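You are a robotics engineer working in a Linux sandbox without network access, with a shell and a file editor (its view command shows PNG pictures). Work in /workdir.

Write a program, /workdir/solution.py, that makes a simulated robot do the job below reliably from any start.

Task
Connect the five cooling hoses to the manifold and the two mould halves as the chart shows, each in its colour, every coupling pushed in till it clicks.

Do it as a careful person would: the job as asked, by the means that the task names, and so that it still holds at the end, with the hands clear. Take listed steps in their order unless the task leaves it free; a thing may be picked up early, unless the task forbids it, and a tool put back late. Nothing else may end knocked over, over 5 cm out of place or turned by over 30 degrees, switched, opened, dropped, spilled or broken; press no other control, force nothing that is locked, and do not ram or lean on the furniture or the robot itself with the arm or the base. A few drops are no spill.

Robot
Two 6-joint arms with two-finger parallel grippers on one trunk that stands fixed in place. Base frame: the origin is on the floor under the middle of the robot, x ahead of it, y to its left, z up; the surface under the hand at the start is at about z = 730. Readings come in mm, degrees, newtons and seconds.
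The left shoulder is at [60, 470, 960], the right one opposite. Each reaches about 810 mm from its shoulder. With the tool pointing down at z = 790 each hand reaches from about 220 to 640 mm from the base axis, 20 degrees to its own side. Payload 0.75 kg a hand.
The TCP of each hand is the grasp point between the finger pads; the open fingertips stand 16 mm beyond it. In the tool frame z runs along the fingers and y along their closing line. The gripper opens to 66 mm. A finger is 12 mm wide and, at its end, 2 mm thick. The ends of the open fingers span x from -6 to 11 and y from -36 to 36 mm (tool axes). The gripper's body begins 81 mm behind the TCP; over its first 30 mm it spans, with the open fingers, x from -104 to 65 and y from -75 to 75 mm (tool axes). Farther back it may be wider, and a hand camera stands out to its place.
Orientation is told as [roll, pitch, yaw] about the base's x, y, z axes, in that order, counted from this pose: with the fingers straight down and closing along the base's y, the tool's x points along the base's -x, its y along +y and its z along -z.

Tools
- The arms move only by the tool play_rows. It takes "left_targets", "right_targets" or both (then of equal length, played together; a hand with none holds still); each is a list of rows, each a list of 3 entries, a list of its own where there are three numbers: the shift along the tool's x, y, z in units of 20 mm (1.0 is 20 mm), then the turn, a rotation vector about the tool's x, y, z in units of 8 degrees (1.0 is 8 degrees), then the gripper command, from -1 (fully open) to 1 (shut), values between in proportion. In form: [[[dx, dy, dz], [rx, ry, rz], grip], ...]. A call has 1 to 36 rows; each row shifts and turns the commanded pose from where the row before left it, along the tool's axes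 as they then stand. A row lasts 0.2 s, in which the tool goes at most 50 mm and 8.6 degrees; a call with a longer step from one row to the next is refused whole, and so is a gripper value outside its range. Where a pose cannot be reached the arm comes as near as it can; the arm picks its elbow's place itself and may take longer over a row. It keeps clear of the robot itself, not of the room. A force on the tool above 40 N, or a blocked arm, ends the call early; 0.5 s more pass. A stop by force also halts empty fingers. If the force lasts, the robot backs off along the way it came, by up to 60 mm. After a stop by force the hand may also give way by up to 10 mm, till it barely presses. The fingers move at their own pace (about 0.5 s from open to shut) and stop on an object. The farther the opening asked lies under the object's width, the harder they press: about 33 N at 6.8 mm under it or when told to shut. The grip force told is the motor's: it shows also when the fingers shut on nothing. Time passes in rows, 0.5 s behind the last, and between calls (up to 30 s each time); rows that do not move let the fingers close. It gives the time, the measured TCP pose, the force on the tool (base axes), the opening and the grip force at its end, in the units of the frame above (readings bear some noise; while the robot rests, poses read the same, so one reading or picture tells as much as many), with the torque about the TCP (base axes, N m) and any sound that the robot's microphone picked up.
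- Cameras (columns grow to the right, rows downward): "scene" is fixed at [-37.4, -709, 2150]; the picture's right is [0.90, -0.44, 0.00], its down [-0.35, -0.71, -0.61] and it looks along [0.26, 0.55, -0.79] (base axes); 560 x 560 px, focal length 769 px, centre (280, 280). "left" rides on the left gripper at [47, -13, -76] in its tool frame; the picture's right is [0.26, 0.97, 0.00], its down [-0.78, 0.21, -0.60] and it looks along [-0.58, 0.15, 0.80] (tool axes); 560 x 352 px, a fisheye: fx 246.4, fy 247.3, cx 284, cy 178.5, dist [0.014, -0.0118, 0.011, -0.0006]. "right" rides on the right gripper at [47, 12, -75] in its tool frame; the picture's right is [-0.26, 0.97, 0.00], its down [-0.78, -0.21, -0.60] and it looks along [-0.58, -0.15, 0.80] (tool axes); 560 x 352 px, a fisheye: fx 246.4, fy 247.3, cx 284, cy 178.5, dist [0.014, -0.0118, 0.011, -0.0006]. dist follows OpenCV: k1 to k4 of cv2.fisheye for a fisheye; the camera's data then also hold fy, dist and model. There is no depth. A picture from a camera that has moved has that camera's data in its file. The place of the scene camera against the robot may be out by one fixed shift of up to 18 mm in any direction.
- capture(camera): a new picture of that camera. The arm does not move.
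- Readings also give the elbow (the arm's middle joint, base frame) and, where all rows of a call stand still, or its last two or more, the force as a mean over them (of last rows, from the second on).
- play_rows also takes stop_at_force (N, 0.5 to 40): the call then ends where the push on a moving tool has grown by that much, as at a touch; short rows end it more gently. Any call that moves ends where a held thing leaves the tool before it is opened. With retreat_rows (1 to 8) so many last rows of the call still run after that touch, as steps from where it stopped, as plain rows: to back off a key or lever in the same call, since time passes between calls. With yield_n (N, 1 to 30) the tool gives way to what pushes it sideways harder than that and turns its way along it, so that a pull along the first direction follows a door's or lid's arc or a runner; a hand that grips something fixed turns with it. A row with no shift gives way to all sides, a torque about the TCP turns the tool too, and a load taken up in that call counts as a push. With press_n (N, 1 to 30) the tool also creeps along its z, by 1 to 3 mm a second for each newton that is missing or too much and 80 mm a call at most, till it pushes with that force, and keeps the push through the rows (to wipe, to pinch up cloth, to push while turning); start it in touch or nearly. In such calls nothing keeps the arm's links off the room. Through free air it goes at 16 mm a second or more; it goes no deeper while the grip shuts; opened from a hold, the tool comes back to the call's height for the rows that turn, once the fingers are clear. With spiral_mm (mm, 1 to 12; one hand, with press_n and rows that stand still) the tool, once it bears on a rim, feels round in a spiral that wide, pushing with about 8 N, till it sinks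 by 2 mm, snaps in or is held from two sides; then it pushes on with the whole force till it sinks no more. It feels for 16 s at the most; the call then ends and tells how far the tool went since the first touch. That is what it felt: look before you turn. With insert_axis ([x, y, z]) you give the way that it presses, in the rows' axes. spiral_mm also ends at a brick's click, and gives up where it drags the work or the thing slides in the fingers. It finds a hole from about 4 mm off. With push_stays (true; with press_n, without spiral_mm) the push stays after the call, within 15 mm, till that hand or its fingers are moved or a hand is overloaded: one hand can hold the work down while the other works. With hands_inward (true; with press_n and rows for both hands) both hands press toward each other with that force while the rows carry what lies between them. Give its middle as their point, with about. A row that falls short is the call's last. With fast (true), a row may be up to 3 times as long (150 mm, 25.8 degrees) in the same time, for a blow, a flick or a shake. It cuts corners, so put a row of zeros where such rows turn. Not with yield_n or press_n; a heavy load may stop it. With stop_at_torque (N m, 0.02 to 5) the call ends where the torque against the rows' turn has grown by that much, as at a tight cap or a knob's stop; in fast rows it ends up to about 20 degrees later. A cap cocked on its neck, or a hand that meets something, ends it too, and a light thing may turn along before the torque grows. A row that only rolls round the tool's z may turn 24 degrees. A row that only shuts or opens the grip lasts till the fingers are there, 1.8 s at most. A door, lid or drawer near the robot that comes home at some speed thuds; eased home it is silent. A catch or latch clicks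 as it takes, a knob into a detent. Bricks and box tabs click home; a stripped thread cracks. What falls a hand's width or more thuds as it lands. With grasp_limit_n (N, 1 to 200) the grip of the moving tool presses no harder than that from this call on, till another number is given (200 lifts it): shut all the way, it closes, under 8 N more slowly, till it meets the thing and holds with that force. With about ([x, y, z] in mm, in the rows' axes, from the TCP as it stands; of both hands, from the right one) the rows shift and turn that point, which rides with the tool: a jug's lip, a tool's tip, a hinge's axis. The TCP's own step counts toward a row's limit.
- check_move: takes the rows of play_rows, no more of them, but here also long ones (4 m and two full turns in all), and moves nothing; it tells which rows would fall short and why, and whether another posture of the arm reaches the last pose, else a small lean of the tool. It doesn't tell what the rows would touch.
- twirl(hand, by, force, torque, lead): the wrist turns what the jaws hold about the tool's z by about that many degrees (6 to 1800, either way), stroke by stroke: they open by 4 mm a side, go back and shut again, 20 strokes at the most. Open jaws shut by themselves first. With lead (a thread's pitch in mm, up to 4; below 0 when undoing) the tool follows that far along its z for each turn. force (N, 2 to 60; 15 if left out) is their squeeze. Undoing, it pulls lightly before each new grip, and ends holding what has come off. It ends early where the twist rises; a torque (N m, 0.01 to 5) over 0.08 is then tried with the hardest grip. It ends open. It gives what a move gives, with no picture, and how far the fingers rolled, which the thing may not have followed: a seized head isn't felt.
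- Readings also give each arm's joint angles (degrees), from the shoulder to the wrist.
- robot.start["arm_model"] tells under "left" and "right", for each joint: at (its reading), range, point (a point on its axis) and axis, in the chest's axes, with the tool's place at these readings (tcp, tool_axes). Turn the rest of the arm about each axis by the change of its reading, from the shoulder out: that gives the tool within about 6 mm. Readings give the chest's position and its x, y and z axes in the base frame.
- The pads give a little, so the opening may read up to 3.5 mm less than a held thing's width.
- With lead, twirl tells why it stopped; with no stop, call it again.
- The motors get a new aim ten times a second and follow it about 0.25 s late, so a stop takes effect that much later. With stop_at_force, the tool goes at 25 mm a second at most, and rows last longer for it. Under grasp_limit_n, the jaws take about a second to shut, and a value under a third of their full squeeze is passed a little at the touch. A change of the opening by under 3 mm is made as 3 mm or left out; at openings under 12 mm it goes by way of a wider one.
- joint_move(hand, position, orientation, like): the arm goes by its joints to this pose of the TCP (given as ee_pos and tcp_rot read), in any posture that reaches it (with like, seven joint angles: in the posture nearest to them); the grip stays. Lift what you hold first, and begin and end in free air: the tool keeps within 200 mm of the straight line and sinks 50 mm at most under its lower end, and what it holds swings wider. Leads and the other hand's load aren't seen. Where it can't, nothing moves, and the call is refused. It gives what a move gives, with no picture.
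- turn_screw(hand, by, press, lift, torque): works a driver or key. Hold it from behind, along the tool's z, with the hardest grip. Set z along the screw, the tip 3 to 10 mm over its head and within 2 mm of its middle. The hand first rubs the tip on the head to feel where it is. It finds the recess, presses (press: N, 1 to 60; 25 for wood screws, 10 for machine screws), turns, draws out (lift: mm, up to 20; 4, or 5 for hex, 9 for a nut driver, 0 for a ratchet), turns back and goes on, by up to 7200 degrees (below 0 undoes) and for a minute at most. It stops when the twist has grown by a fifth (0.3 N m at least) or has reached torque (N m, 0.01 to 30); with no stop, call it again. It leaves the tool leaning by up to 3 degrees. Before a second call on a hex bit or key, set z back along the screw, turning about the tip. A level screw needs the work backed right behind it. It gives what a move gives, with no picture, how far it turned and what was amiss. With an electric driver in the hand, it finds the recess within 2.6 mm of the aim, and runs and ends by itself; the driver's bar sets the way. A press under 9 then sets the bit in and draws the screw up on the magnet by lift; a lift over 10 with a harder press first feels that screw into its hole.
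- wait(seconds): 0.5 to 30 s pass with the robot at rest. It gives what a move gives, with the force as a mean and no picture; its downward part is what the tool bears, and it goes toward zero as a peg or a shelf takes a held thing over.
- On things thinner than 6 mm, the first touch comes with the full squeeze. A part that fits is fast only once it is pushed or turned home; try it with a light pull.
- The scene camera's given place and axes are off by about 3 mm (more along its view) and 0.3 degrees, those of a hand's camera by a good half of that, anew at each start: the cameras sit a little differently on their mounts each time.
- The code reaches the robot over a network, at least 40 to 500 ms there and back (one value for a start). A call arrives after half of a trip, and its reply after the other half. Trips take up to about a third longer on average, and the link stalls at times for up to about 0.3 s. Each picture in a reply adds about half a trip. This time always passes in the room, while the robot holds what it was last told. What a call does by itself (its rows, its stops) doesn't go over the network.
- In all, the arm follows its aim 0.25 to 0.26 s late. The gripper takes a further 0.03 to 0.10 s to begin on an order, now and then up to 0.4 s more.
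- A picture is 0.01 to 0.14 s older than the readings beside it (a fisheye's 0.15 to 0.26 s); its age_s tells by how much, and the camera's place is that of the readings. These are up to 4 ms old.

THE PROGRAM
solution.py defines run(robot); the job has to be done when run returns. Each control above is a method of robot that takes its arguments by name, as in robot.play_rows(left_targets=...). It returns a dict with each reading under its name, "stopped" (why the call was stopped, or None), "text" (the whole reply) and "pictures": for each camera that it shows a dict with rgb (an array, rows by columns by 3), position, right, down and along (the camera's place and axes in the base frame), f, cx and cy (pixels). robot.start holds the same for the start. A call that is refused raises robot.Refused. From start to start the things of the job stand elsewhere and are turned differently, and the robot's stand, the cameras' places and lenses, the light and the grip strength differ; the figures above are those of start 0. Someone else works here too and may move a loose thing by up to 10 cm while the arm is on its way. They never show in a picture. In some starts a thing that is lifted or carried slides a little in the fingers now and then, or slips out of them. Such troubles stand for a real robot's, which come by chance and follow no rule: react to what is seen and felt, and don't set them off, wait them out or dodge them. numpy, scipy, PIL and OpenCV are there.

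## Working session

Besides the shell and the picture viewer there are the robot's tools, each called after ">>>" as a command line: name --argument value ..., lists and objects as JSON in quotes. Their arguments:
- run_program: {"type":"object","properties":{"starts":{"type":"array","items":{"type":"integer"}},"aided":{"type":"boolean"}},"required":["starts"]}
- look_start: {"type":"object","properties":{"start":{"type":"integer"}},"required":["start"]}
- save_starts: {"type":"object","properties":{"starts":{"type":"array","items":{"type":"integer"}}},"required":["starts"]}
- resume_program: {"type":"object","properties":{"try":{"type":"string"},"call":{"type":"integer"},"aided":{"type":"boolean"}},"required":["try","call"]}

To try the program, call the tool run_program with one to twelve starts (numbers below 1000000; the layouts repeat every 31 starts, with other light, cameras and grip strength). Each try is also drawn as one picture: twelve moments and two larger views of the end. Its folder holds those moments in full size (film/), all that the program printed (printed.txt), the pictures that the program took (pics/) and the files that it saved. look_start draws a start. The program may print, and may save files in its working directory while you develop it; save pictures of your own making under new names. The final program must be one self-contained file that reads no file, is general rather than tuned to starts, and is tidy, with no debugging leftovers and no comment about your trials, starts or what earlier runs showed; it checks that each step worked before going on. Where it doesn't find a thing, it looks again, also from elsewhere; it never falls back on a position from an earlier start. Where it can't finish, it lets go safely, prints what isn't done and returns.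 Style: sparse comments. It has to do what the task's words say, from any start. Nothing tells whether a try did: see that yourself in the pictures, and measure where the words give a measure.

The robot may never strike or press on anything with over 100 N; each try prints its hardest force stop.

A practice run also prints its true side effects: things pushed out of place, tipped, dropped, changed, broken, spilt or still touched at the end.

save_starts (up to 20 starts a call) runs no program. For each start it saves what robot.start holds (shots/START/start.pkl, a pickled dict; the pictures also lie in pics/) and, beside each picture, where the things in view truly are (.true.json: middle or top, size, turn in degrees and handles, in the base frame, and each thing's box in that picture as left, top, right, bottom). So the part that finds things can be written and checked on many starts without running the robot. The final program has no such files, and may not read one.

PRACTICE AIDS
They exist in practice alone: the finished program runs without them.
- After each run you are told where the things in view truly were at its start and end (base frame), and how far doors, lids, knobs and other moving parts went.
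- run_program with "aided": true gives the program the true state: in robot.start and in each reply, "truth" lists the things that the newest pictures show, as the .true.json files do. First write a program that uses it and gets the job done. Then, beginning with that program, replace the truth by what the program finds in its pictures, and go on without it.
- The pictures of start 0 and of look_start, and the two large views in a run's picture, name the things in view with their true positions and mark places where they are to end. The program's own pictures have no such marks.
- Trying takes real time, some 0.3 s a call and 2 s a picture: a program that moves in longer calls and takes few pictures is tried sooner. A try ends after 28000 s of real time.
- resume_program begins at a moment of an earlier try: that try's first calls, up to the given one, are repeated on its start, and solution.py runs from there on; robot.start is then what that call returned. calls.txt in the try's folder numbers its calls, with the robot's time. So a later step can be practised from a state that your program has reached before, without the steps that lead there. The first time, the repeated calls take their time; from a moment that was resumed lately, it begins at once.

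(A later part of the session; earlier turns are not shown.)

```bash
cd /workdir && cat src/f_plan.py
```

```text
# ---------------------------------------------------------------- planning grasps

def box_points(low, high, spacing=16):
    return np.array(list(product(*[np.linspace(a, b, int((b - a) / spacing) + 2) for a, b in zip(low, high)])))


FINE_FINGER = np.array([np.interp(np.arange(-FINGER_TIP, 78, 6), -FINGER[:, 0], column) for column in FINGER.T]).T
HAND_BODY = np.vstack([box_points((-24, -75, -79), (24, 75, -78)), box_points((-33, -75, -101), (33, 75, -100)),
                       box_points((42, -30, -95), (66, 30, -65)), box_points((-104, -35, -91), (-60, 35, -90))])


def hand_points(opening):
    return np.vstack([finger_points(opening, FINE_FINGER)[:, :, [0, 1, 4, 5, 8, 9]].reshape(-1, 3), HAND_BODY])


def room_clearance(arm, pose, points):
    """How far the hand's points keep from all that is fixed, less a margin that grows toward the wrist."""
    p, R = tool_frame(pose)
    places = points @ R.T + p
    distances = [block_distance(places), box_distance(arm.calibration.to_base(places, R)[0], *ROBOT_STAND)]
    distances += [box_distance(places, *box) for box in KEEP_OUT]
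    return (np.min(distances, 0) - .05 * norm(points - HELD_POINT)).min()


def feasible(arm, poses, opening):
    """Whether the hand can follow the poses without a limit, a wrist flip or a knock."""
    if min(map(arm.spare_reach, poses)) < 10:
        return False
    q = arm.joints(poses[0])
    path = np.array([q] + arm.path(poses[1:], poses[0], q))
    if not arm.chain.well_within_limits(path) or np.abs(np.diff(path, axis=0)).max() > np.radians(30):
        return False
    points = hand_points(opening)
    return all(arm.spare_reach(pose) > 10 and room_clearance(arm, pose, points) > 1
               for a, b in zip(poses, poses[1:]) for pose in np.linspace(a, b, 4))


def backed_off(pose, distance):
    return moved(pose, -distance * tool_frame(pose)[1][:, 2])


def at_height(pose, height):
    return np.r_[pose[:2], height, pose[3:]]


def hose_balls(hoses, held=None, around=None):
    """Middles and radii of balls that fill the hoses, but for the stretch of one that is to be grasped."""
    balls = [np.zeros((0, 4))]
    for hose in hoses:
        line = ndi.zoom(hose.line, (3, 1), order=1)
        own = [np.c_[line, np.full(len(line), HOSE_RADIUS)]]
        own += [np.c_[end.at(np.arange(-20, 21, 5)), [5, 5, 7, 8, 8, 8, 7, 4, 4]] for end in hose.ends]
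        own = np.vstack(own)
        balls.append(own[norm(own[:, :3] - around) > 40] if hose is held else own)
    return np.vstack(balls)


def ball_clearance(pose, opening, balls):
    """How far the balls keep from the space that the finger ends sweep."""
    p, R = tool_frame(pose)
    x, y, z = ((balls[:, :3] - p) @ R).T
    outside = np.c_[np.abs(x) - 6 - .3 * np.clip(FINGER_TIP - z, 0, 40), np.abs(y) - opening / 2 - 2, z - FINGER_TIP]
    return np.min(norm(np.maximum(outside, 0)) + np.minimum(outside.max(1), 0) - balls[:, 3], initial=30)


def headroom(pose, coupling, balls):
    """How far the balls over a coupling keep from the space that it sweeps when the hand backs off."""
    p, R = tool_frame(pose)
    balls = balls[balls[:, 2] > coupling.centre[2] + 6]
    ends = np.sort((coupling.at([-HALF_COUPLING, HALF_COUPLING]) - p) @ R[:, 0])
    return np.min(box_distance((balls[:, :3] - p) @ R[:, :2], (ends[0], -7), (ends[1], 7)) - balls[:, 3], initial=30)


@dataclass(eq=False)
class Grasp:
    """A way to take a coupling or, with no coupling given, a stretch of hose."""
    arm: Arm
    colour: str
    middle: np.ndarray
    axis: np.ndarray
    pitch: float
    roll: float
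    opening: float
    coupling: Coupling = None
    cost: float = 0.
    turns: int = 0
    draw: np.ndarray = None

    @property
    def radius(self):
        return SLEEVE_RADIUS if self.coupling else HOSE_RADIUS

    @property
    def grounded(self):
        return self.middle[2] < SLEEVE_RADIUS + 5 and self.middle[0] > TABLE_EDGE

    def pose(self):
        """The pose in which the shut fingers just reach what the thing lies on."""
        pose = np.r_[self.middle, yaw_of(self.axis) + 360 * self.turns, self.pitch + rise_of(self.axis), self.roll]
        p, R = tool_frame(pose)
        lowest = (finger_points(2 * self.radius, FINGER[:1]) @ R[2] + p[2]).min()
        floor = 0 if self.grounded and not self.coupling else self.middle[2] - SLEEVE_RADIUS
        return backed_off(pose, (floor - lowest) / -R[2, 2])

    def way_in(self):
        pose = self.pose()
        return [at_height(backed_off(pose, 55), TRAVEL_HEIGHT), backed_off(pose, 55), pose]

    def way_out(self):
        pose = self.pose()
        lifted = backed_off(pose, 55)
        return [lifted, np.r_[min(lifted[0], -85), lifted[1], max(CARRY_HEIGHT, lifted[2]), pose[3], self.pitch, 0]]

    def moved_to(self, coupling):
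        way = np.sign(self.axis @ self.coupling.axis)
        grasp = replace(self, middle=coupling.at((self.middle - self.coupling.centre) @ self.coupling.axis),
                        axis=way * coupling.axis, coupling=coupling)
        return grasp.turned_near(self.pose()[3])

    def turned_near(self, yaw):
        return replace(self, turns=round((yaw - yaw_of(self.axis)) / 360))


def rated_grasps(arms, colour, middle, axis, coupling, balls, pitches, rolls, failures):
    """Grasps at one place that keep clear of the room and the other hoses, each with a cost."""
    balls = balls[norm(balls[:, :3] - middle) < 90]
    for pitch, roll in product(pitches, rolls) if arms else ():
        grasp = Grasp(arms[0], colour, middle, axis, pitch, roll, 0, coupling)
        pose, rated = grasp.pose(), []
        above = headroom(pose, coupling, balls) if coupling else np.inf
        for play in (7, 4.5, 2.5) if above > 1 else ():
            opening = 2 * (grasp.radius + play)
            hoses = ball_clearance(pose, opening, balls)
            room = room_clearance(arms[0], pose, hand_points(opening)) if hoses > -2 else 0
            if room > 1:
                rated.append((8 / play + 6 * ramp(hoses, 5, -2) ** 2 + 4 * ramp(room, 7, 1) ** 2, opening))
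        for arm in arms if rated else ():
            cost, opening = min(rated)
            cost += (roll / 11) ** 2 + 4 * ramp(above, 9, 1) + 3 * ramp(arm.spare_reach(pose), 70, 10)
            cost += sum(2 + 2 * (old.arm is arm) + (old.roll == roll) for old in failures if norm(old.middle - middle) < 20)
            if arm.spare_reach(pose) > 10:
                yield replace(grasp, arm=arm, opening=opening, cost=cost)


def plugging_pose(arm, socket, pitch):
    """The pose at a socket, rolled about its axis to spare the arm's reach and keep the wrist bent, and its cost."""
    def strain(pose):
        q = arm.joints(moved(pose, -30 * AHEAD))
        return (8 * ramp(arm.spare_reach(pose), 120, 10) ** 2 + 3 * ramp(np.degrees(abs(q[4])), 20, 0)
                + 3 * ramp(arm.hardest_push(q), 27, 20) + (pose[5] / 25) ** 2)
    pose = min((np.r_[SOCKETS[socket] - 17 * AHEAD, 0, pitch, roll] for roll in range(-32, 33, 8)), key=strain)
    return pose, strain(pose)


def way_to_socket(grasp, socket):
    """Poses from the grasp to the socket. The hand turns early, so that the hose bows away from the mould."""
    way = grasp.way_out()
    seated = plugging_pose(grasp.arm, socket, grasp.pitch)[0]
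    front = at_height(moved(seated, -55 * AHEAD), CARRY_HEIGHT)
    if grasp.draw is not None:
        way.append(np.r_[grasp.draw, way[-1][2:]])
    return way + [way[-1] + (front - way[-1]) * [.4, .4, .4, .65, .4, .4], front, seated]


def draw_from_edge(hose, end, socket):
    """Where to draw an end first, if the other one would else be swept over the table's edge."""
    far = hose.line[-1 if end is hose.ends[0] else 0]
    if hose.sockets() or far[0] > TABLE_EDGE + 45:
        return None
    taut = max(norm(far - SOCKETS[socket]) + 20, HOSE_LENGTH[hose.colour] + 30) + 30
    aside = np.sign(end.centre[1] - far[1]) * np.sqrt(taut ** 2 - (far[0] + 100) ** 2)
    return np.array([-100, np.clip(far[1] + aside, TABLE_TOP[0][1], TABLE_TOP[1][1])])


def plan_plugging(arms, hoses, hose, end, socket, failures):
    """The best grasp with which a coupling can be carried into a socket, or None."""
    balls = hose_balls(hoses, hose, end.centre)
    first = hose.ends[0].socket
    usual_yaw = 70 * np.sign(SOCKETS[socket][1] - SOCKETS[first][1]) if first else 0
    pitches, rolls, grasps = (20, 26, 33), (0, 7, -7, 14, -14, 20, -20), []
    strains = {(arm, pitch): plugging_pose(arm, socket, pitch) for arm in arms for pitch in pitches}
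    able = [arm for arm in arms if arm.spare_reach(strains[arm, pitches[-1]][0]) > 15]
    for along in (-4, -8, 0):
        for grasp in rated_grasps(able, end.colour, end.at(along), end.axis, end, balls, pitches, rolls, failures):
            grasp.cost += abs(along + 4) / 3 + (grasp.pitch - 20) / 5 + strains[grasp.arm, grasp.pitch][1]
            if grasp.cost < 18:
                grasps.append(grasp.turned_near(usual_yaw))
    for grasp in sorted(grasps, key=lambda grasp: grasp.cost)[:40]:
        if feasible(grasp.arm, grasp.way_in() + way_to_socket(grasp, socket), 16):
            drawing = replace(grasp, draw=draw_from_edge(hose, end, socket))
            return drawing if feasible(grasp.arm, way_to_socket(drawing, socket), 16) else grasp
    return None


def finished_loop(colour, sockets):
    """Roughly where a hose runs once both its ends are plugged, seen from above."""
    a, b = (SOCKETS[socket][:2] - [SEATED + HALF_COUPLING, 0] for socket in sockets)
    depth, bulge = .52 * HOSE_LENGTH[colour], unit(a - b) * (230 - norm(a - b)) / 3
    t = np.linspace(0, 1, 50)[:, None]
    return a * (1 - t) ** 2 * (1 + 2 * t) + b * t ** 2 * (3 - 2 * t) + 3 * t * (1 - t) * ((1 - 2 * t) * bulge - [depth, 0])


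class Shift:
    """Plans how to lay an end of a hose where it lies clear and can be plugged from."""

    def __init__(self, arms, hoses, hose, which, socket, failures):
        self.arms, self.hoses, self.hose, self.socket, self.failures = arms, hoses, hose, socket, failures
        self.line = hose.line[::-1] if which else hose.line
        self.end = hose.ends[which] if which < len(hose.ends) else None
        self.far, self.tethered = self.line[-1, :2], bool(hose.sockets())

    def grasps(self, survey):
        """Grasps on the coupling or on the hose behind it, each with the way and the distance to the coupling."""
        line, colour = self.line, self.hose.colour
        outermost = line[:, 0] if self.end else np.minimum.accumulate(line[::-1, 0])[::-1]
        seen = (survey.at(COLOURS.index(colour), line.copy()) > .6) & (outermost > TABLE_EDGE)
        places = [(self.end.at(-4), self.end.axis, 4, self.end)] if self.end else []
        places += [(line[n], unit(line[n - 2] - line[n + 2]), HALF_COUPLING + n * Survey.STRIDE, None)
                   for n in range(2, len(line) - 8 - 4 * self.tethered, 2) if seen[n - 1:n + 2].all()][:9]
        options = []
        for (middle, toward, ahead, coupling), way in product(places, (1, -1)):
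            balls = hose_balls(self.hoses, self.hose, middle)
            grasps = list(rated_grasps(self.arms, colour, middle, way * toward, coupling, balls, (0, 20), (0, 13, -13, 26, -26), self.failures))
            for grasp in sorted(grasps, key=lambda grasp: grasp.cost)[:4]:
                options.append((grasp.cost + ahead / 25, grasp.turned_near(0), toward, ahead))
        return [option[1:] for option in sorted(options, key=lambda option: option[0])]

    def leash(self, grasp, ahead):
        """How far the hand may go from a plugged other end."""
        return max(HOSE_LENGTH[grasp.colour] - ahead, norm(self.far - grasp.middle[:2]) + 5) if self.tethered else np.inf

    def places(self, grasp, toward, ahead, drawn):
        """Where the grasped point may go and by how much it turns, the best first."""
        options = np.mgrid[-240:-50:15, -640:140:15, -120:121:15].reshape(3, -1).T.astype(float)
        points, turns = options[:, :2], options[:, 2]
        axes = heading(yaw_of(toward) + turns)[:, :2]
        centres = points + ahead * axes
        now, far = grasp.middle[:2], self.far
        chords = norm(far - points)
        bend_now, bends = wrap(yaw_of(toward) - yaw_of(now - far)), wrap(yaw_of(axes) - yaw_of(points - far))
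        others = cKDTree(hose_balls([hose for hose in self.hoses if hose is not self.hose])[:, :2])
        room = np.min([others.query(centres + along * axes)[0] for along in (-20, 0, 20)], 0)
        forward = np.maximum(((points - drawn[:2]) * axes).sum(1), 0)
        costs = (norm(points - drawn[:2]) / 70 + np.abs(turns) / 40 + forward * max(ahead - 100, 0) / 3000
                 + np.abs(centres[:, 1] - SOCKETS[self.socket][1]) / 300 + 3 * ramp(np.minimum(points, centres)[:, 0], -170, -230)
                 + ((bends - bends.clip(*sorted((0, bend_now)))) / 25) ** 2
                 + 9 * ramp(room, 30 + ahead / 8, 6) ** 2 + 2 * ramp(others.query(points)[0], 22, 6)
                 + np.maximum(box_distance(centres, *LAY_DOWN), 0) + 99 * (chords > self.leash(grasp, ahead)))
        for place in [now + ahead * toward[:2]] + [old.middle[:2] for old in self.failures]:
            costs += 5 * ramp(norm(centres - place), 45, 20)
        if self.tethered:
            # A plugged hose that is laid down slack springs straight, out over the table's edge.
            aside = (centres[:, 1] - far[1]) * np.sign(SOCKETS[self.socket][1] - far[1])
            slack = np.maximum(.82 * HOSE_LENGTH[grasp.colour] - np.abs(aside), 0)
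            costs += (slack / 30) ** 2 + 7 * (aside < 0)
        else:
            pushed = np.maximum(norm(far - now) - chords, 0)
            slid = far + pushed[:, None] * unit(far - self.line[-4, :2])
            costs += (pushed / 50) ** 2 + np.maximum(box_distance(slid, *TABLE_TOP) - max(box_distance(far, *TABLE_TOP), 0), 0) / 4
        return options[np.argsort(costs)[:min(250, np.sum(costs < 30))]]

    def can_plug(self, end):
        def can(arm, turn):
            grasp = Grasp(arm, end.colour, end.centre, heading(yaw_of(end.axis) + turn), 26, 0, 16, end).turned_near(0)
            return arm.spare_reach(grasp.pose()) > 30 and feasible(arm, grasp.way_in() + way_to_socket(grasp, self.socket), 16)
        return any(can(arm, -15) and can(arm, 15) for arm in self.arms)

    def aloft(self, pose, grasp, ahead):
        """The pose so high that the drooping end clears the other hoses, as far as a plugged other end allows."""
        rise = np.sqrt(max(self.leash(grasp, ahead) ** 2 - norm(pose[:2] - self.far) ** 2, 0))
        return at_height(pose, max(CARRY_HEIGHT, min(45 + .75 * ahead, TRAVEL_HEIGHT, SOCKET_HEIGHT + rise)))

    def way_back(self, grasp, toward, ahead):
        """Poses that lift the end and draw it back from under other hoses, or straight out from behind the sockets' face."""
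        lifted, drawn = grasp.way_out()
        drawn = moved(drawn, -heading(yaw_of(toward)) * min(ahead + 10, 75) * (grasp.coupling is None))
        behind = self.line[self.line[:, 0] > 0]
        if self.line[0, 0] > 0:
            drawn[:2] = min(-ahead - 35, drawn[0]), behind[-1, 1]
        drawn[:2] = drawn[:2].clip(np.add(TABLE_TOP[0], 15), np.subtract(TABLE_TOP[1], (70, 15)))
        drawn[2] = max(lifted[2], self.aloft(drawn, grasp, ahead)[2])
        return [lifted, drawn]

    def plan(self, survey):
        """A grasp and the poses to follow with it, or None."""
        def possible(grasp, ahead, way):
            return (all(norm(pose[:2] - self.far) <= self.leash(grasp, ahead) for pose in way)
                    and feasible(grasp.arm, grasp.way_in(), grasp.opening) and feasible(grasp.arm, grasp.way_in() + way, 16))

        options = ((grasp, toward, ahead, self.way_back(grasp, toward, ahead)) for grasp, toward, ahead in self.grasps(survey))
        second_best = None
        for grasp, toward, ahead, (lifted, drawn) in islice((o for o in options if possible(o[0], *o[2:])), 6):
            for place in self.places(grasp, toward, ahead, drawn):
                axis = heading(yaw_of(toward) + place[2])
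                useful = self.can_plug(Coupling(grasp.colour, np.r_[place[:2], SLEEVE_RADIUS] + ahead * axis, axis))
                down = np.r_[place[:2], 30, drawn[3] + place[2], drawn[4:]]
                way = [lifted, drawn, self.aloft(down, grasp, ahead), down]
                if (useful or not second_best) and possible(grasp, ahead, way):
                    second_best = grasp, way
                    if useful:
                        return grasp, way
        return second_best
```

```bash
cd /workdir && cat src/e_see.py
```

```text
# ---------------------------------------------------------------- couplings

@dataclass(eq=False)
class Coupling:
    colour: str
    centre: np.ndarray
    axis: np.ndarray
    match: float = 1.
    socket: str = None

    def at(self, along):
        return self.centre + np.multiply.outer(along, self.axis)

    def echoes(self, other):
        """Whether this is only another coupling, taken to be at a wrong depth."""
        gap = self.centre - other.centre
        return norm(gap) < 13 or norm(gap) < 32 and gap[2] > 7

    def is_near(self, other, distance, degrees):
        return norm(self.centre - other.centre) < distance and self.axis @ other.axis > np.cos(np.radians(degrees))


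def seated_in(socket):
    return Coupling(COLOUR_AT[socket], SOCKETS[socket] - SEATED * AHEAD, AHEAD, socket=socket)


class CouplingFit:
    """Fits the outline of a coupling to the pixels around a guess, in one picture or several."""
    # Tip, sleeve, collar, ferrule and hose: their ends along the axis, their radius and whether they are brass.
    PARTS = ((12, 24, 4.1, 1), (-12, 12, 7.8, 0), (-16, -12, 6.4, 1), (-24, -16, 5, 1), (-60, -24, 4, 0))
    POWERS = (1, 2, 1, 1, 1)

    def __init__(self, views, guess, margin=10., blur=1., between_fingers=False):
        self.guess = guess
        own = COLOURS.index(guess.colour)
        rows = [np.zeros((0, 10))]
        for view in views:
            distance = norm(guess.centre - view.p)
            pixel = distance / view.f[0]
            stride = max(1, int(blur / pixel))
            ends = view.project(guess.at([-32 - margin, 26 + margin]))
            low = np.maximum(ends.min(0) - (9 + margin) / pixel, 0).astype(int)
            high = np.maximum(ends.max(0) + (9 + margin) / pixel, 0).astype(int)
            window = np.s_[low[1]:high[1]:stride, low[0]:high[0]:stride]
            rays, maps = view.rays(view.grid[window].reshape(-1, 2)), view.maps[window].reshape(-1, 3)
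            seen, plain, free = maps[:, [own, BRASS]], view.plain[window].reshape(-1, 3), view.free[window].ravel()
            if between_fingers:
                free = np.maximum(free, ramp(seen.max(1), .7, 1))
            covered = np.delete(maps * plain, [own, BRASS], 1).max(1)
            weight = free * np.maximum(plain[:, own], seen[:, 1]) * (1 - .9 * covered)
            weight = weight * (view.depth[window].ravel() > distance - 12) * (stride * pixel) ** 2 * min(1, 260 / distance) ** 2
            s, t, _ = self._polar(view.p, rays, guess.centre, guess.axis)
            keep = (weight > 0) & (t < 9 + margin) & (s > -32 - margin) & (s < 30 + margin)
            rows.append(np.c_[np.tile(view.p, (len(rays), 1)), rays, seen, weight, np.full(len(rays), pixel)][keep])
        rows = np.vstack(rows)
        self.origins, self.rays, self.seen = rows[:, :3], rows[:, 3:6], rows[:, 6:8]
        self.weight, self.blur = rows[:, 8], np.hypot(rows[:, 9], blur)
        self.mix = np.ones((2, 2)) if own == BRASS else np.eye(2)

    @staticmethod
    def _polar(origins, rays, centre, axis):
        """Where rays pass an axis: how far along it, how far off it, and the cosine between them."""
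        offset, cosine = origins - centre, rays @ axis
        sine2 = np.maximum(1 - cosine ** 2, .02)
        along = (offset @ axis - cosine * (offset * rays).sum(-1)) / sine2
        return along, np.abs((offset * cross(rays, axis)).sum(-1)) / np.sqrt(sine2), cosine

    def _draw(self, centre, axis, blur):
        s, t, cosine = self._polar(self.origins, self.rays, centre, axis)
        sine = np.sqrt(np.maximum(1 - cosine ** 2, .02))
        covers = []
        for back, front, radius, _ in self.PARTS:
            inside = np.minimum(s - back, front - s) * sine + np.sqrt(np.maximum(radius ** 2 - t ** 2, 0)) * np.abs(cosine)
            covers.append(ramp(radius - t, -blur, blur) * ramp(inside, -blur, blur))
        covers = np.array(covers)
        clear = 1 - covers + 1e-6
        before = np.where(cosine < 0, np.cumprod(clear, 0), np.cumprod(clear[::-1], 0)[::-1]) / clear
        return covers * before, s, t

    def _misses(self, centre, axis, blur):
        drawn = self._draw(centre, axis, blur)[0].T @ self.mix[[part[3] for part in self.PARTS]]
        return ((drawn - self.seen) * np.sqrt(self.weight)[:, None]).ravel()

    def solve(self, spread, turn_spread, axes=np.eye(3)):
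        """The best fit, held to the guess by spreads along the given axes and in yaw and rise."""
        guess = self.guess
        side = unit(cross(axes[:, 2], guess.axis))
        turns = np.radians([side, cross(guess.axis, side)])
        prior, steps = np.diag(2 / np.r_[spread, turn_spread] ** 2), np.array([.3, .3, .3, 1, 1])

        def placed(x):
            return guess.centre + axes @ x[:3], unit(guess.axis + x[3:] @ turns)

        x = np.zeros(5)
        for widen in (3, 1.2, 0):
            for _ in range(8):
                misses = self._misses(*placed(x), self.blur + widen)
                J = np.array([self._misses(*placed(x + step), self.blur + widen) - misses for step in np.diag(steps)]).T / steps
                change = np.linalg.solve(J.T @ J + prior, J.T @ misses + prior @ x)
                x = x - np.clip(change, -15 * steps, 15 * steps)
                if np.abs(change / steps).max() < .4 + widen / 2:
                    break
        centre, axis = placed(x)
        return replace(guess, centre=centre, axis=axis, match=self.match(centre, axis))

    def match(self, centre, axis):
        """From 0 to 1: how well the tip, the wide sleeve, the ferrule and the hose are all there."""
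        (tip, sleeve, collar, ferrule, hose), s, t = self._draw(centre, axis, self.blur)
        own, brass = self.seen.T
        beyond = (1 - tip - sleeve) * ramp(s, 25, 28) * ramp(t, 5, 3)

        def share(part, there, prior):
            part = part ** 2 * self.weight
            return (part @ there + 6 * prior) / (part.sum() + 6)

        self.shares = [share(tip, brass, .5) / .65, share(sleeve * (t > 4.5), own, .4) / .75, share(collar + ferrule, brass, .4) / .55,
                       share(hose * (s > -36), own, .6) / .75, share(beyond, 1 - .7 * own, .8) / .95]
        return float(np.prod(np.minimum(self.shares, 1) ** self.POWERS) + .01 * np.sum(self.shares))


class SeatedFit(CouplingFit):
    """The same for a coupling in a socket, leaving out the pixels of the socket's ring."""
    POWERS = (0, 1, 1, 1, 0)

    def __init__(self, views, guess):
        super().__init__(views, guess, blur=.6)
        on_face = self.origins - self.rays * self.origins[:, :1] / self.rays[:, :1]
        self.weight = self.weight * (norm(on_face - SOCKETS[guess.socket]) > RING_RADIUS + 3)


# ---------------------------------------------------------------- the hoses on the table

@dataclass(eq=False)
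class Hose:
    """A hose's line runs from its first end to its second, which is missing where it is not seen."""
    ends: list
    line: np.ndarray
    sure: bool = True

    @property
    def colour(self):
        return self.ends[0].colour

    def loose_ends(self):
        return [end for end in self.ends if not end.socket]

    def sockets(self):
        return [end.socket for end in self.ends if end.socket]

    def surplus(self, which, socket):
        """How much too near the other end lies to a socket, along their row, for the hose to be pulled there and not pushed."""
        near, far = self.line[[-1, 0] if which else [0, -1], 1]
        return .72 * HOSE_LENGTH[self.colour] - (far - SOCKETS[socket][1]) * np.sign(far - near)


class Survey:
    """Several pictures fused into a grid that tells how likely each colour is at each place."""
    LOW, STEP, SHAPE = np.array([-312, -730, 4]), np.array([3, 3, 4]), (130, 315, 27)
    STRIDE = 10.

    def __init__(self, views):
        self.views = views
        self.margins = {}
        points = (np.indices(self.SHAPE).reshape(3, -1).T * self.STEP + self.LOW).astype(np.float32)
        total, weight = np.zeros((2, len(points), 3), np.float32)
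        for view in views:
            local = (points - view.p.astype(np.float32)) @ view.R.astype(np.float32)
            pixels, distance = view.pixels(local), norm(local)
            sight = (sample(view.depth, pixels) > distance - 4) * np.minimum(1, 260 / distance) ** 2
            loose = view.maps * view.plain
            known = view.free[..., None] * view.plain * (1 - .8 * np.minimum(loose.sum(2, keepdims=True) - loose, 1))
            total += sample(view.maps * known, pixels) * sight[:, None]
            weight += sample(known, pixels) * sight[:, None]
        self.grid = ((total + .08 * .3) / (weight + .08)).T.reshape(3, *self.SHAPE)
        self.grid[:, block_distance(points).reshape(self.SHAPE) < 0] = 0

    def at(self, channel, points):
        index = (points - self.LOW) / self.STEP
        index[..., 2] = index[..., 2].clip(0, self.SHAPE[2] - 1)
        return ndi.map_coordinates(self.grid[channel], np.moveaxis(index, -1, 0), order=1, cval=.3)

    def couplings(self, colour):
        """Loose couplings of a colour, the best match first."""
        own = COLOURS.index(colour)
        places = np.argwhere(self.grid[own, :, :, 1:7] > .55) * self.STEP + self.LOW + 4 * UP
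        places = places[box_distance(places, *KEEP_OUT[0]) > 0]
        axes = heading(np.arange(0, 180, 15))
        sides = cross(UP, axes)

        def there(channel, s, t):
            return self.at(channel, places[:, None] + s * axes + t * sides)

        wide = np.minimum(there(own, 6, 6) + there(own, -6, 6), there(own, 6, -6) + there(own, -6, -6)) / 2
        ending = 1 - .7 * np.minimum(there(own, 32, 0), there(own, -32, 0))
        scores = wide * ending * np.sqrt((there(BRASS, 17, 0) + .05) * (there(BRASS, -17, 0) + .05))
        best, axes = scores.max(1) * (1 - places[:, 2] / 150), axes[scores.argmax(1)]
        found = []
        self.tried = []
        for _ in range(10 if len(places) else 0):
            n = best.argmax()
            if best[n] < .12:
                break
            fits = [CouplingFit(self.views, Coupling(colour, places[n], way * axes[n]), blur=1.5).solve([8, 8, 8], [20, 12])
                    for way in (1, -1)]
            fit = max(fits, key=lambda fit: fit.match)
            self.tried.append((best[n], places[n], fit, min(f.match for f in fits)))
            best[(norm(places[:, :2] - places[n, :2]) < 12) | (fit.match > .7) & (norm(places[:, :2] - fit.centre[:2]) < 14)] = 0
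            found.append(fit)
        found.sort(key=lambda fit: -fit.match)
        return [fit for n, fit in enumerate(found)
                if fit.match > .25 and fit.centre[2] < 34 and not any(fit.echoes(better) for better in found[:n])]

    def trace(self, start, others, claimed=None, share=1):
        """Follows a hose for its length from a coupling. Gives cost and line to each other coupling, and to None."""
        own, count = COLOURS.index(start.colour), round(share * HOSE_LENGTH[start.colour] / self.STRIDE)
        turns = np.array(list(product((0, -5, 5, -12, 12, -23, 23), (0, -8, 8, -20, 20))), float)
        bending = (turns ** 2).sum(1) / 350
        places = start.at(-HALF_COUPLING)[None]
        angles, costs = np.array([[yaw_of(-start.axis), rise_of(-start.axis)]]), np.zeros(1)
        lines = places[:, None]
        best = {}
        for step in range(1, count + 3):
            parent = np.repeat(np.arange(len(places)), len(turns))
            angles = (angles[:, None] + turns).reshape(-1, 2)
            ahead = places[parent] + self.STRIDE * heading(*angles.T)
            ahead[:, 2] = np.maximum(ahead[:, 2], HOSE_RADIUS)
            moves = ahead - places[parent]
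            angles[:, 1] = rise_of(moves)
            there = (self.at(own, ahead) + self.at(own, ahead - moves / 2)) / 2
            if claimed:
                there = np.minimum(there, .15 + ramp(claimed.query(ahead, distance_upper_bound=10)[0], 5, 10))
            costs = (costs[:, None] + bending).ravel() - 1.5 * np.log(.03 + .97 * there) + np.minimum(ahead[:, 2], 40) / 300
            order = np.argsort(costs)[:6000]
            cells = np.round(np.c_[ahead[order] / [2.5, 2.5, 4], angles[order] / [10, 16]]).astype(np.int64)
            keep = order[np.sort(np.unique(cells @ (1000 ** np.arange(5)), return_index=True)[1])[:500]]
            places, angles, costs = ahead[keep], angles[keep], costs[keep]
            lines = np.concatenate([lines[parent[keep]], places[:, None]], 1)
            if step == count:
                best[None] = costs[0], lines[0]
            for other in others if step >= count - 2 else ():
                gap = other.at(-HALF_COUPLING) - places
                along = gap @ other.axis
                astray = norm(gap - along[:, None] * other.axis)
                excess = (step - count) * self.STRIDE + along
                total = (costs * count / step + (astray / 3) ** 2 + (along / 8) ** 2 + (excess / 7) ** 2
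                         + 15 * (1 - heading(*angles.T) @ other.axis))
                if total.min() < best.get(other, [np.inf])[0]:
                    best[other] = total.min(), lines[total.argmin()]
        return best

    def hoses(self, colour, plugged, earlier):
        """The hoses of a colour: the pairing of couplings that their lines and the earlier hoses bear out best."""
        hoses, ends, count = [], [], 0
        for _, *sockets in (link for link in CHART if link[0] == colour):
            seated = [seated_in(socket) for socket in sockets if socket in plugged]
            if len(seated) == 2:
                there, back = (self.trace(end, [], share=.5)[None][1] for end in seated)
                hoses.append(Hose(seated, np.vstack([there, back[::-1]])))
            else:
                ends, count = ends + seated, count + 1
        if not count:
            return hoses
        ends += self.couplings(colour)[:2 * count + 1 - len(ends)]
        traces = {end: self.trace(end, [other for other in ends if other is not end]) for end in ends}
        before = [end for hose in earlier for end in hose.loose_ends() if end.colour == colour]
        unmoved = {end for end in ends if any(end.is_near(old, 10, 20) for old in before)}
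        costs = {Hose([end], traces[end][None][1]): traces[end][None][0] + 8 for end in ends}
        for a, b in combinations(ends, 2):
            if not b.socket:
                there, back = traces[a][b], traces[b][a]
                hose = Hose([a, b], there[1] if there[0] < back[0] else back[1][::-1])
                costs[hose] = min(there[0], back[0]) - 6 * ({a, b} <= unmoved)
        options = []
        for choice in (choice for n in range(count + 1) for choice in combinations(costs, n)):
            used = [end for hose in choice for end in hose.ends]
            if len(set(used)) == len(used):
                unused = sum(500 if end.socket else 30 * end.match for end in ends if end not in used)
                options.append((sum(map(costs.get, choice)) + unused + 16 * (count - len(choice)), choice))
        options.sort(key=lambda option: option[0])
        self.margins[colour] = [round(o[0]) for o in options[:3]]
        hoses += options[0][1]
        for hose in options[0][1]:
            hose.sure = all(hose in choice for cost, choice in options if cost < options[0][0] + 5)
            twins = [ndi.zoom(other.line, (3, 1), order=1) for other in hoses if other is not hose and len(other.ends) > 1]
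            if len(hose.ends) < 2 and twins:
                hose.line = self.trace(hose.ends[0], [], cKDTree(twins[0]))[None][1]
        return hoses
```

```bash
cd /workdir && cat src/a_geo.py src/d_arm.py
```

```text
"""Connects the five cooling hoses of the cup mould as its chart shows.

Lengths are in mm. Unless told otherwise, places are in the mould's frame: the origin is on the
table under socket A, x runs into the sockets, y to the left along their row and z up.
"""
from contextlib import suppress
from dataclasses import dataclass, replace
from itertools import combinations, islice, product

import cv2
import numpy as np
from scipy import ndimage as ndi
from scipy.spatial import cKDTree
from scipy.spatial.transform import Rotation

SIDES = ('left', 'right')
AHEAD, LEFT, UP = np.eye(3)
TOOL_DOWN = np.diag([-1., 1., -1.])
JOINTS = [0, 1, 3, 4, 5, 6]
TABLE_HEIGHT = 730.

CHART = (('blue', 'A', '1'), ('red', 'B', '3'), ('blue', '2', 'C'), ('red', '4', 'F'), ('yellow', 'D', 'E'))
COLOUR_AT = {socket: colour for colour, *sockets in CHART for socket in sockets}
COLOURS = ('red', 'blue', 'yellow')
BRASS = COLOURS.index('yellow')
HOSE_LENGTH = {'red': 420., 'blue': 420., 'yellow': 250.}
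HOSE_RADIUS = 4.
SLEEVE_RADIUS = 8.
HALF_COUPLING = 24.
SEATED = 12.
LATCH_DEPTH = 14.

SOCKET_HEIGHT = 46.
RING_RADIUS = 10.
MOUTH = np.array([-1., 0., -.4])
SOCKETS = {name: np.array([0., -along, SOCKET_HEIGHT])
           for name, along in zip('AB1234CDEF', (0, 44, 146, 190, 234, 278, 368, 412, 456, 500))}
SOCKET_PAINT = ['grey'] * 2 + ['blue'] * 2 + ['red'] * 2 + ['grey'] * 4
BLOCKS = (('grey', (1, -87, 0), (106, 43, 86)), ('blue', (1, -212, 0), (60, -113, 86)),
          ('red', (1, -311, 0), (60, -212, 86)), ('grey', (1, -530, 0), (106, -338, 86)),
          ('grey', (35, -500, 86), (100, -368, 122)))
KEEP_OUT = (((-300, -1000, 0), (300, -685, 55)), ((135, -700, 0), (300, 100, 400)))
ROBOT_STAND = (-500, -1000, 0), (175, 1000, 838)
TABLE_EDGE = -263.
TABLE_TOP = (-255, -660), (0, 165)
LAY_DOWN = (-225, -600), (-60, 110)
TRAVEL_HEIGHT = 175.
CARRY_HEIGHT = 85.

# Poses of the left and the right hand: x, y, z, yaw, pitch, roll.
PARKED = {'left': np.array([-220, 110, 215, 0, 0, 0.]), 'right': np.array([-220, -800, 215, 0, 0, 0.])}
SURVEY_STOPS = np.array([[(-237, -125, 185, -20, 10, 10), (-238, -470, 185, 32, 27, 0)],
                         [(-96, -20, 185, -5, -25, -15), (-236, -378, 185, 0, 27, 5)],
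                         [(-60, -105, 185, -10, 0, -18), (-95, -475, 185, -5, -25, 20)],
                         [(-238, -190, 185, -20, 20, 0), (-104, -570, 185, 20, -26, 0)]], float)
CHECK_STOPS = [(side, sockets, np.array([-5, y, 135, 0, 0, 0.]))
               for side, sockets, y in (('left', 'AB1', -60), ('left', '1234', -200), ('right', 'CDEF', -445))]

# Sections of a finger: tool z, half width along x, inner and outer face beyond the half opening.
FINGER = np.array([(20, 6, 0, 2), (0, 13, 1, 7), (-20, 19, 2, 15), (-35, 24, 3, 21),
                   (-50, 27, 4, 24), (-62, 22, 4, 24), (-77, 21, 4, 24)], float)
FINGER_TIP = FINGER[0, 0]
HELD_POINT = np.array([0., 0., 14.])


# ---------------------------------------------------------------- geometry

def norm(v):
    return np.linalg.norm(v, axis=-1)


def unit(v):
    return v / (norm(v)[..., None] + 1e-12)


def cross(a, b):
    return np.stack([a[..., 1] * b[..., 2] - a[..., 2] * b[..., 1],
                     a[..., 2] * b[..., 0] - a[..., 0] * b[..., 2],
                     a[..., 0] * b[..., 1] - a[..., 1] * b[..., 0]], -1)


def rot(w):
    return cv2.Rodrigues(np.asarray(w, float))[0]


def rotvec(R):
    return Rotation.from_matrix(R).as_rotvec()


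def heading(yaw, rise=0.):
    yaw, rise = np.broadcast_arrays(np.radians(yaw), np.radians(rise))
    return np.stack([np.cos(yaw) * np.cos(rise), np.sin(yaw) * np.cos(rise), np.sin(rise)], -1)


def yaw_of(v):
    return np.degrees(np.arctan2(v[..., 1], v[..., 0]))


def rise_of(v):
    return np.degrees(np.arcsin(np.clip(unit(v)[..., 2], -1, 1)))


def wrap(degrees):
    return (degrees + 180) % 360 - 180


def ramp(v, low, high):
    return np.clip((v - low) / (high - low), 0, 1)


def box_distance(points, low, high):
    outside = np.maximum(np.subtract(low, points), points - np.asarray(high))
    return norm(np.maximum(outside, 0)) + np.minimum(outside.max(-1), 0)


def block_distance(points):
    return np.min([box_distance(points, low, high) for _, low, high in BLOCKS], 0)


def finger_points(opening, sections=FINGER):
    """Outline points in the tool frame, by finger and section."""
    return np.array([[[(x, side * (opening / 2 + y), z) for x in np.linspace(-half, half, 5) for y in (inner, outer)]
                      for z, half, inner, outer in sections] for side in (-1, 1)])


def tool_frame(pose):
    """The TCP's place and axes for a pose: x, y, z of the held point, then yaw, pitch and roll."""
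    yaw, pitch, roll = np.radians(pose[3:])
    R = rot(UP * yaw) @ rot(AHEAD * roll) @ rot(-LEFT * pitch) @ TOOL_DOWN
    return pose[:3] - R @ HELD_POINT, R


def pose_of(p, R):
    yaw, roll, nod = Rotation.from_matrix(R @ TOOL_DOWN).as_euler('ZXY', degrees=True)
    return np.r_[p + R @ HELD_POINT, yaw, -nod, roll]


def moved(pose, shift):
    return pose + np.r_[shift, 0, 0, 0]


class Chain:
    """Kinematics of one arm in the base frame, from the robot's own description."""

    def __init__(self, model, chest):
        self.at = np.radians(np.array(model['at'])[JOINTS])
        self.limits = np.radians(np.array(model['range'])[JOINTS].T + [[1], [-1]])
        self.points = np.array(model['point'])[JOINTS] + chest
        self.axes = unit(np.array(model['axis'])[JOINTS])
        self.p = np.array(model['tcp']) + chest
        self.R = Rotation.from_matrix(np.array(model['tool_axes']).T).as_matrix()
        self.shoulder, elbow, wrist = self.points[[1, 2, 4]]
        self.links = norm(elbow - self.shoulder), norm(wrist - elbow)
        self.wrist = (wrist - self.p) @ self.R
        self.arm_at = self._arm_angles(wrist - self.shoulder)
        basis = np.array([self.axes[3], self.axes[4], cross(self.axes[3], self.axes[4])]).T
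        self.basis = Rotation.from_matrix(basis).as_matrix()
        self.wrist_at = np.arctan2(-self.axes[5] @ self.basis[:, 2], self.axes[5] @ self.basis[:, 0])

    def frames(self, q):
        R, t, axes, points = np.eye(3), np.zeros(3), [], []
        for a, c, turn in zip(self.axes, self.points, q - self.at):
            axes.append(R @ a)
            points.append(R @ c + t)
            Ri = rot(a * turn)
            t = t + R @ (c - Ri @ c)
            R = R @ Ri
        return R @ self.p + t, R @ self.R, np.array(axes), np.array(points)

    def fk(self, q):
        return self.frames(q)[:2]

    def _arm_angles(self, d):
        upper, fore = self.links
        reach = np.clip(norm(d), 100, upper + fore - 3)
        lift = np.arctan2(d[2], np.hypot(*d[:2])) + np.arccos((upper ** 2 + reach ** 2 - fore ** 2) / (2 * upper * reach))
        bend = np.arccos((reach ** 2 - upper ** 2 - fore ** 2) / (2 * upper * fore))
        return np.array([np.arctan2(d[1], d[0]) * self.axes[0, 2], -lift, bend])

    def spare_reach(self, p, R):
        return sum(self.links) - norm(p + R @ self.wrist - self.shoulder)

    def ik(self, p, R, like=None):
        """Joints for a pose, or as near as the arm reaches, with the wrist nearest to like."""
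        turns = self._arm_angles(p + R @ self.wrist - self.shoulder) - self.arm_at
        upper = rot(self.axes[0] * turns[0]) @ rot(self.axes[1] * (turns[1] + turns[2]))
        M = self.basis.T @ upper.T @ R @ self.R.T @ self.basis @ rot(LEFT * self.wrist_at)
        wrist = np.array([np.arctan2(M[1, 0], -M[2, 0]), np.arccos(np.clip(M[0, 0], -1, 1)), np.arctan2(M[0, 1], M[0, 2])])
        both = self.at[3:] + [wrist, wrist * [1, -1, 1] + [np.pi, 0, np.pi]] - LEFT * self.wrist_at
        near = np.zeros(3) if like is None else like[3:]
        both = near + (both - near + np.pi) % (2 * np.pi) - np.pi
        return np.r_[self.at[:3] + turns, both[np.abs(both - near)[:, 0].argmin()]]

    def well_within_limits(self, q):
        return np.minimum(q - self.limits[0], self.limits[1] - q).min() > np.radians(4)


# ---------------------------------------------------------------- moving the arms

class Setback(Exception):
    """A step did not work and has to be planned anew."""


class Arm:
    """One arm. Its aim leads the joints by their friction, their sag and any wanted push."""
    FRICTION = np.radians([.22, .52, .28, .06, .04, .08])
    STIFFNESS = np.array([100, 250, 230, 40, 130, 35.])
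    MOST_LEAD = np.radians(6.6)

    def __init__(self, side, calibration, reply):
        self.side, self.calibration, self.chain = side, calibration, calibration.chains[side]
        self.grip, self.laden = -1., False
        self.camera, self.farther = None, 0.
        self.read(reply)
        self.aim, self.sag, self.lean = self.q, np.zeros(6), np.zeros(6)

    def read(self, reply):
        axes = Rotation.from_euler('xyz', reply[self.side + '_tcp_rot'], degrees=True).as_matrix() @ TOOL_DOWN
        self.told = np.array(reply[self.side + '_ee_pos'], float), axes
        coarse = np.radians(np.array(reply[self.side + '_joint angles'])[JOINTS])
        fine = self.chain.ik(*self.told, coarse)
        self.q = fine if np.abs(fine - coarse).max() < .005 else coarse
        self.opening = reply[self.side + '_gripper_width']
        self.force = np.array(reply[self.side + '_contact_force'])

    def pose(self):
        return pose_of(*self.calibration.tool(self.side, self.q))

    def joints(self, pose, like=None):
        """The joint readings at which the tool truly has this pose."""
        p, R = self.calibration.to_base(*tool_frame(pose))
        q = self.chain.ik(p, R, like)
        return q - self.calibration.offsets(self.side, q)

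    def spare_reach(self, pose):
        return self.chain.spare_reach(*self.calibration.to_base(*tool_frame(pose)))

    def path(self, poses, start=None, q=None, pace=18):
        """Joints along straight lines through the poses."""
        q = self.q if q is None else q
        if start is None:
            start = self.pose()
            start[3] = poses[0][3] + wrap(start[3] - poses[0][3])
        path = []
        for a, b in zip([start, *poses], poses):
            for t in np.linspace(0, 1, int(max(norm(b[:3] - a[:3]) / pace, np.abs(b - a)[3:].max() / 5)) + 2)[1:]:
                q = self.joints(a + t * (b - a), q)
                path.append(q)
        return path

    def give(self, force, q):
        """How far the joints yield to a force with which the held point pushes."""
        p, R, axes, points = self.chain.frames(q)
        return cross(axes, p + R @ HELD_POINT - points) @ force / 1000 / self.STIFFNESS

    def hardest_push(self, q):
        """The push toward the sockets beyond which the arm would count as blocked."""
        return self.MOST_LEAD / np.abs(self.give(AHEAD, q)).max()

    def rows(self, path, force):
        rows, last, give = [], self.q, self.give(force, self.q)
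        for q in path:
            goal = np.clip(q, *self.chain.limits)
            going = np.abs(goal - last) > np.radians(.04)
            self.lean = np.where(going, np.sign(goal - last), self.lean)
            last = np.where(going, goal, last)
            rows += self._rows_to(goal + self.sag + self.lean * self.FRICTION + give)
        return rows

    def _rows_to(self, aim):
        (a, A), (b, B) = self.chain.fk(self.aim), self.chain.fk(aim)
        turn = np.degrees(rotvec(A.T @ B))
        if norm(b - a) > 42 or norm(turn) > 8 or np.abs(aim - self.aim).max() > np.radians(12):
            return self._rows_to((self.aim + aim) / 2) + self._rows_to(aim)
        self.aim = aim
        return [[((b - a) @ A / 20).tolist(), (turn / 8).tolist(), self.grip]]

    def still(self, count):
        return [[[0, 0, 0], [0, 0, 0], self.grip]] * count

    def learn_sag(self):
        self.sag = np.clip(self.aim - self.q - self.lean * self.FRICTION, -.15, .15)


class Rig:
    """The robot with both arms and their cameras."""

    def __init__(self, robot):
        self.robot = robot
        chest = np.array(robot.start['chest position'])
        self.calibration = Calibration({side: Chain(robot.start['arm_model'][side], chest) for side in SIDES})
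        self.arms = [Arm(side, self.calibration, robot.start) for side in SIDES]
        self.clicked = False
        self.plugged = set()

    def other(self, arm):
        return self.arms[arm is self.arms[0]]

    def _listen(self, reply):
        self.clicked |= any(sound in str(reply.get('heard')) for sound in ('snap', 'click'))

    def _send(self, rows):
        length = max(map(len, rows.values()))
        rows = {arm.side + '_targets': own + arm.still(length - len(own)) for arm, own in rows.items()}
        for first in range(0, length, 36):
            try:
                reply = self.robot.play_rows(**{name: own[first:first + 36] for name, own in rows.items()})
                stopped = reply['stopped']
            except self.robot.Refused as refusal:
                reply, stopped = self.robot.wait(seconds=.5), str(refusal)
            self._listen(reply)
            for arm in self.arms:
                arm.read(reply)
                if stopped and arm.side + '_targets' in rows:
                    arm.aim = arm.q
            if stopped:
                raise Setback(stopped)

    def play(self, paths, force=np.zeros(3), free=True, rest=1):
        """Plays paths of joints for one arm or both; free says that nothing is being touched."""
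        self._send({arm: arm.rows(path, force) + arm.still(rest) for arm, path in paths.items()})
        for arm in paths if free else ():
            arm.learn_sag()

    def move(self, arm, *poses, pace=18, **how):
        self.play({arm: arm.path(poses, pace=pace)}, **how)

    def swing(self, poses):
        """Takes hands to poses by the joints' shortest way, high over the table."""
        self.play({arm: list(np.linspace(arm.q, arm.joints(pose), 3)[1:]) for arm, pose in poses.items()}, rest=2)

    def settle(self, arm, pose, within=1., tries=3):
        for _ in range(tries):
            if norm(arm.pose()[:3] - pose[:3]) < within:
                return
            self.move(arm, pose)

    def jaws(self, arm, opening):
        arm.grip = float(np.clip(1 - opening / 33, -1, 1))
        self._send({arm: arm.still(1)})

    def look(self, arm, *taken):
        reply = self.robot.capture(camera=arm.side)
        self._listen(reply)
        view = View(reply['pictures'][arm.side], arm.told, arm.opening)
        arm.camera = view.mount[0]
        view.sockets = self.calibration.observe(view, arm.side, arm.q, self.plugged | set(taken))
        return view.mind_blocks()
```

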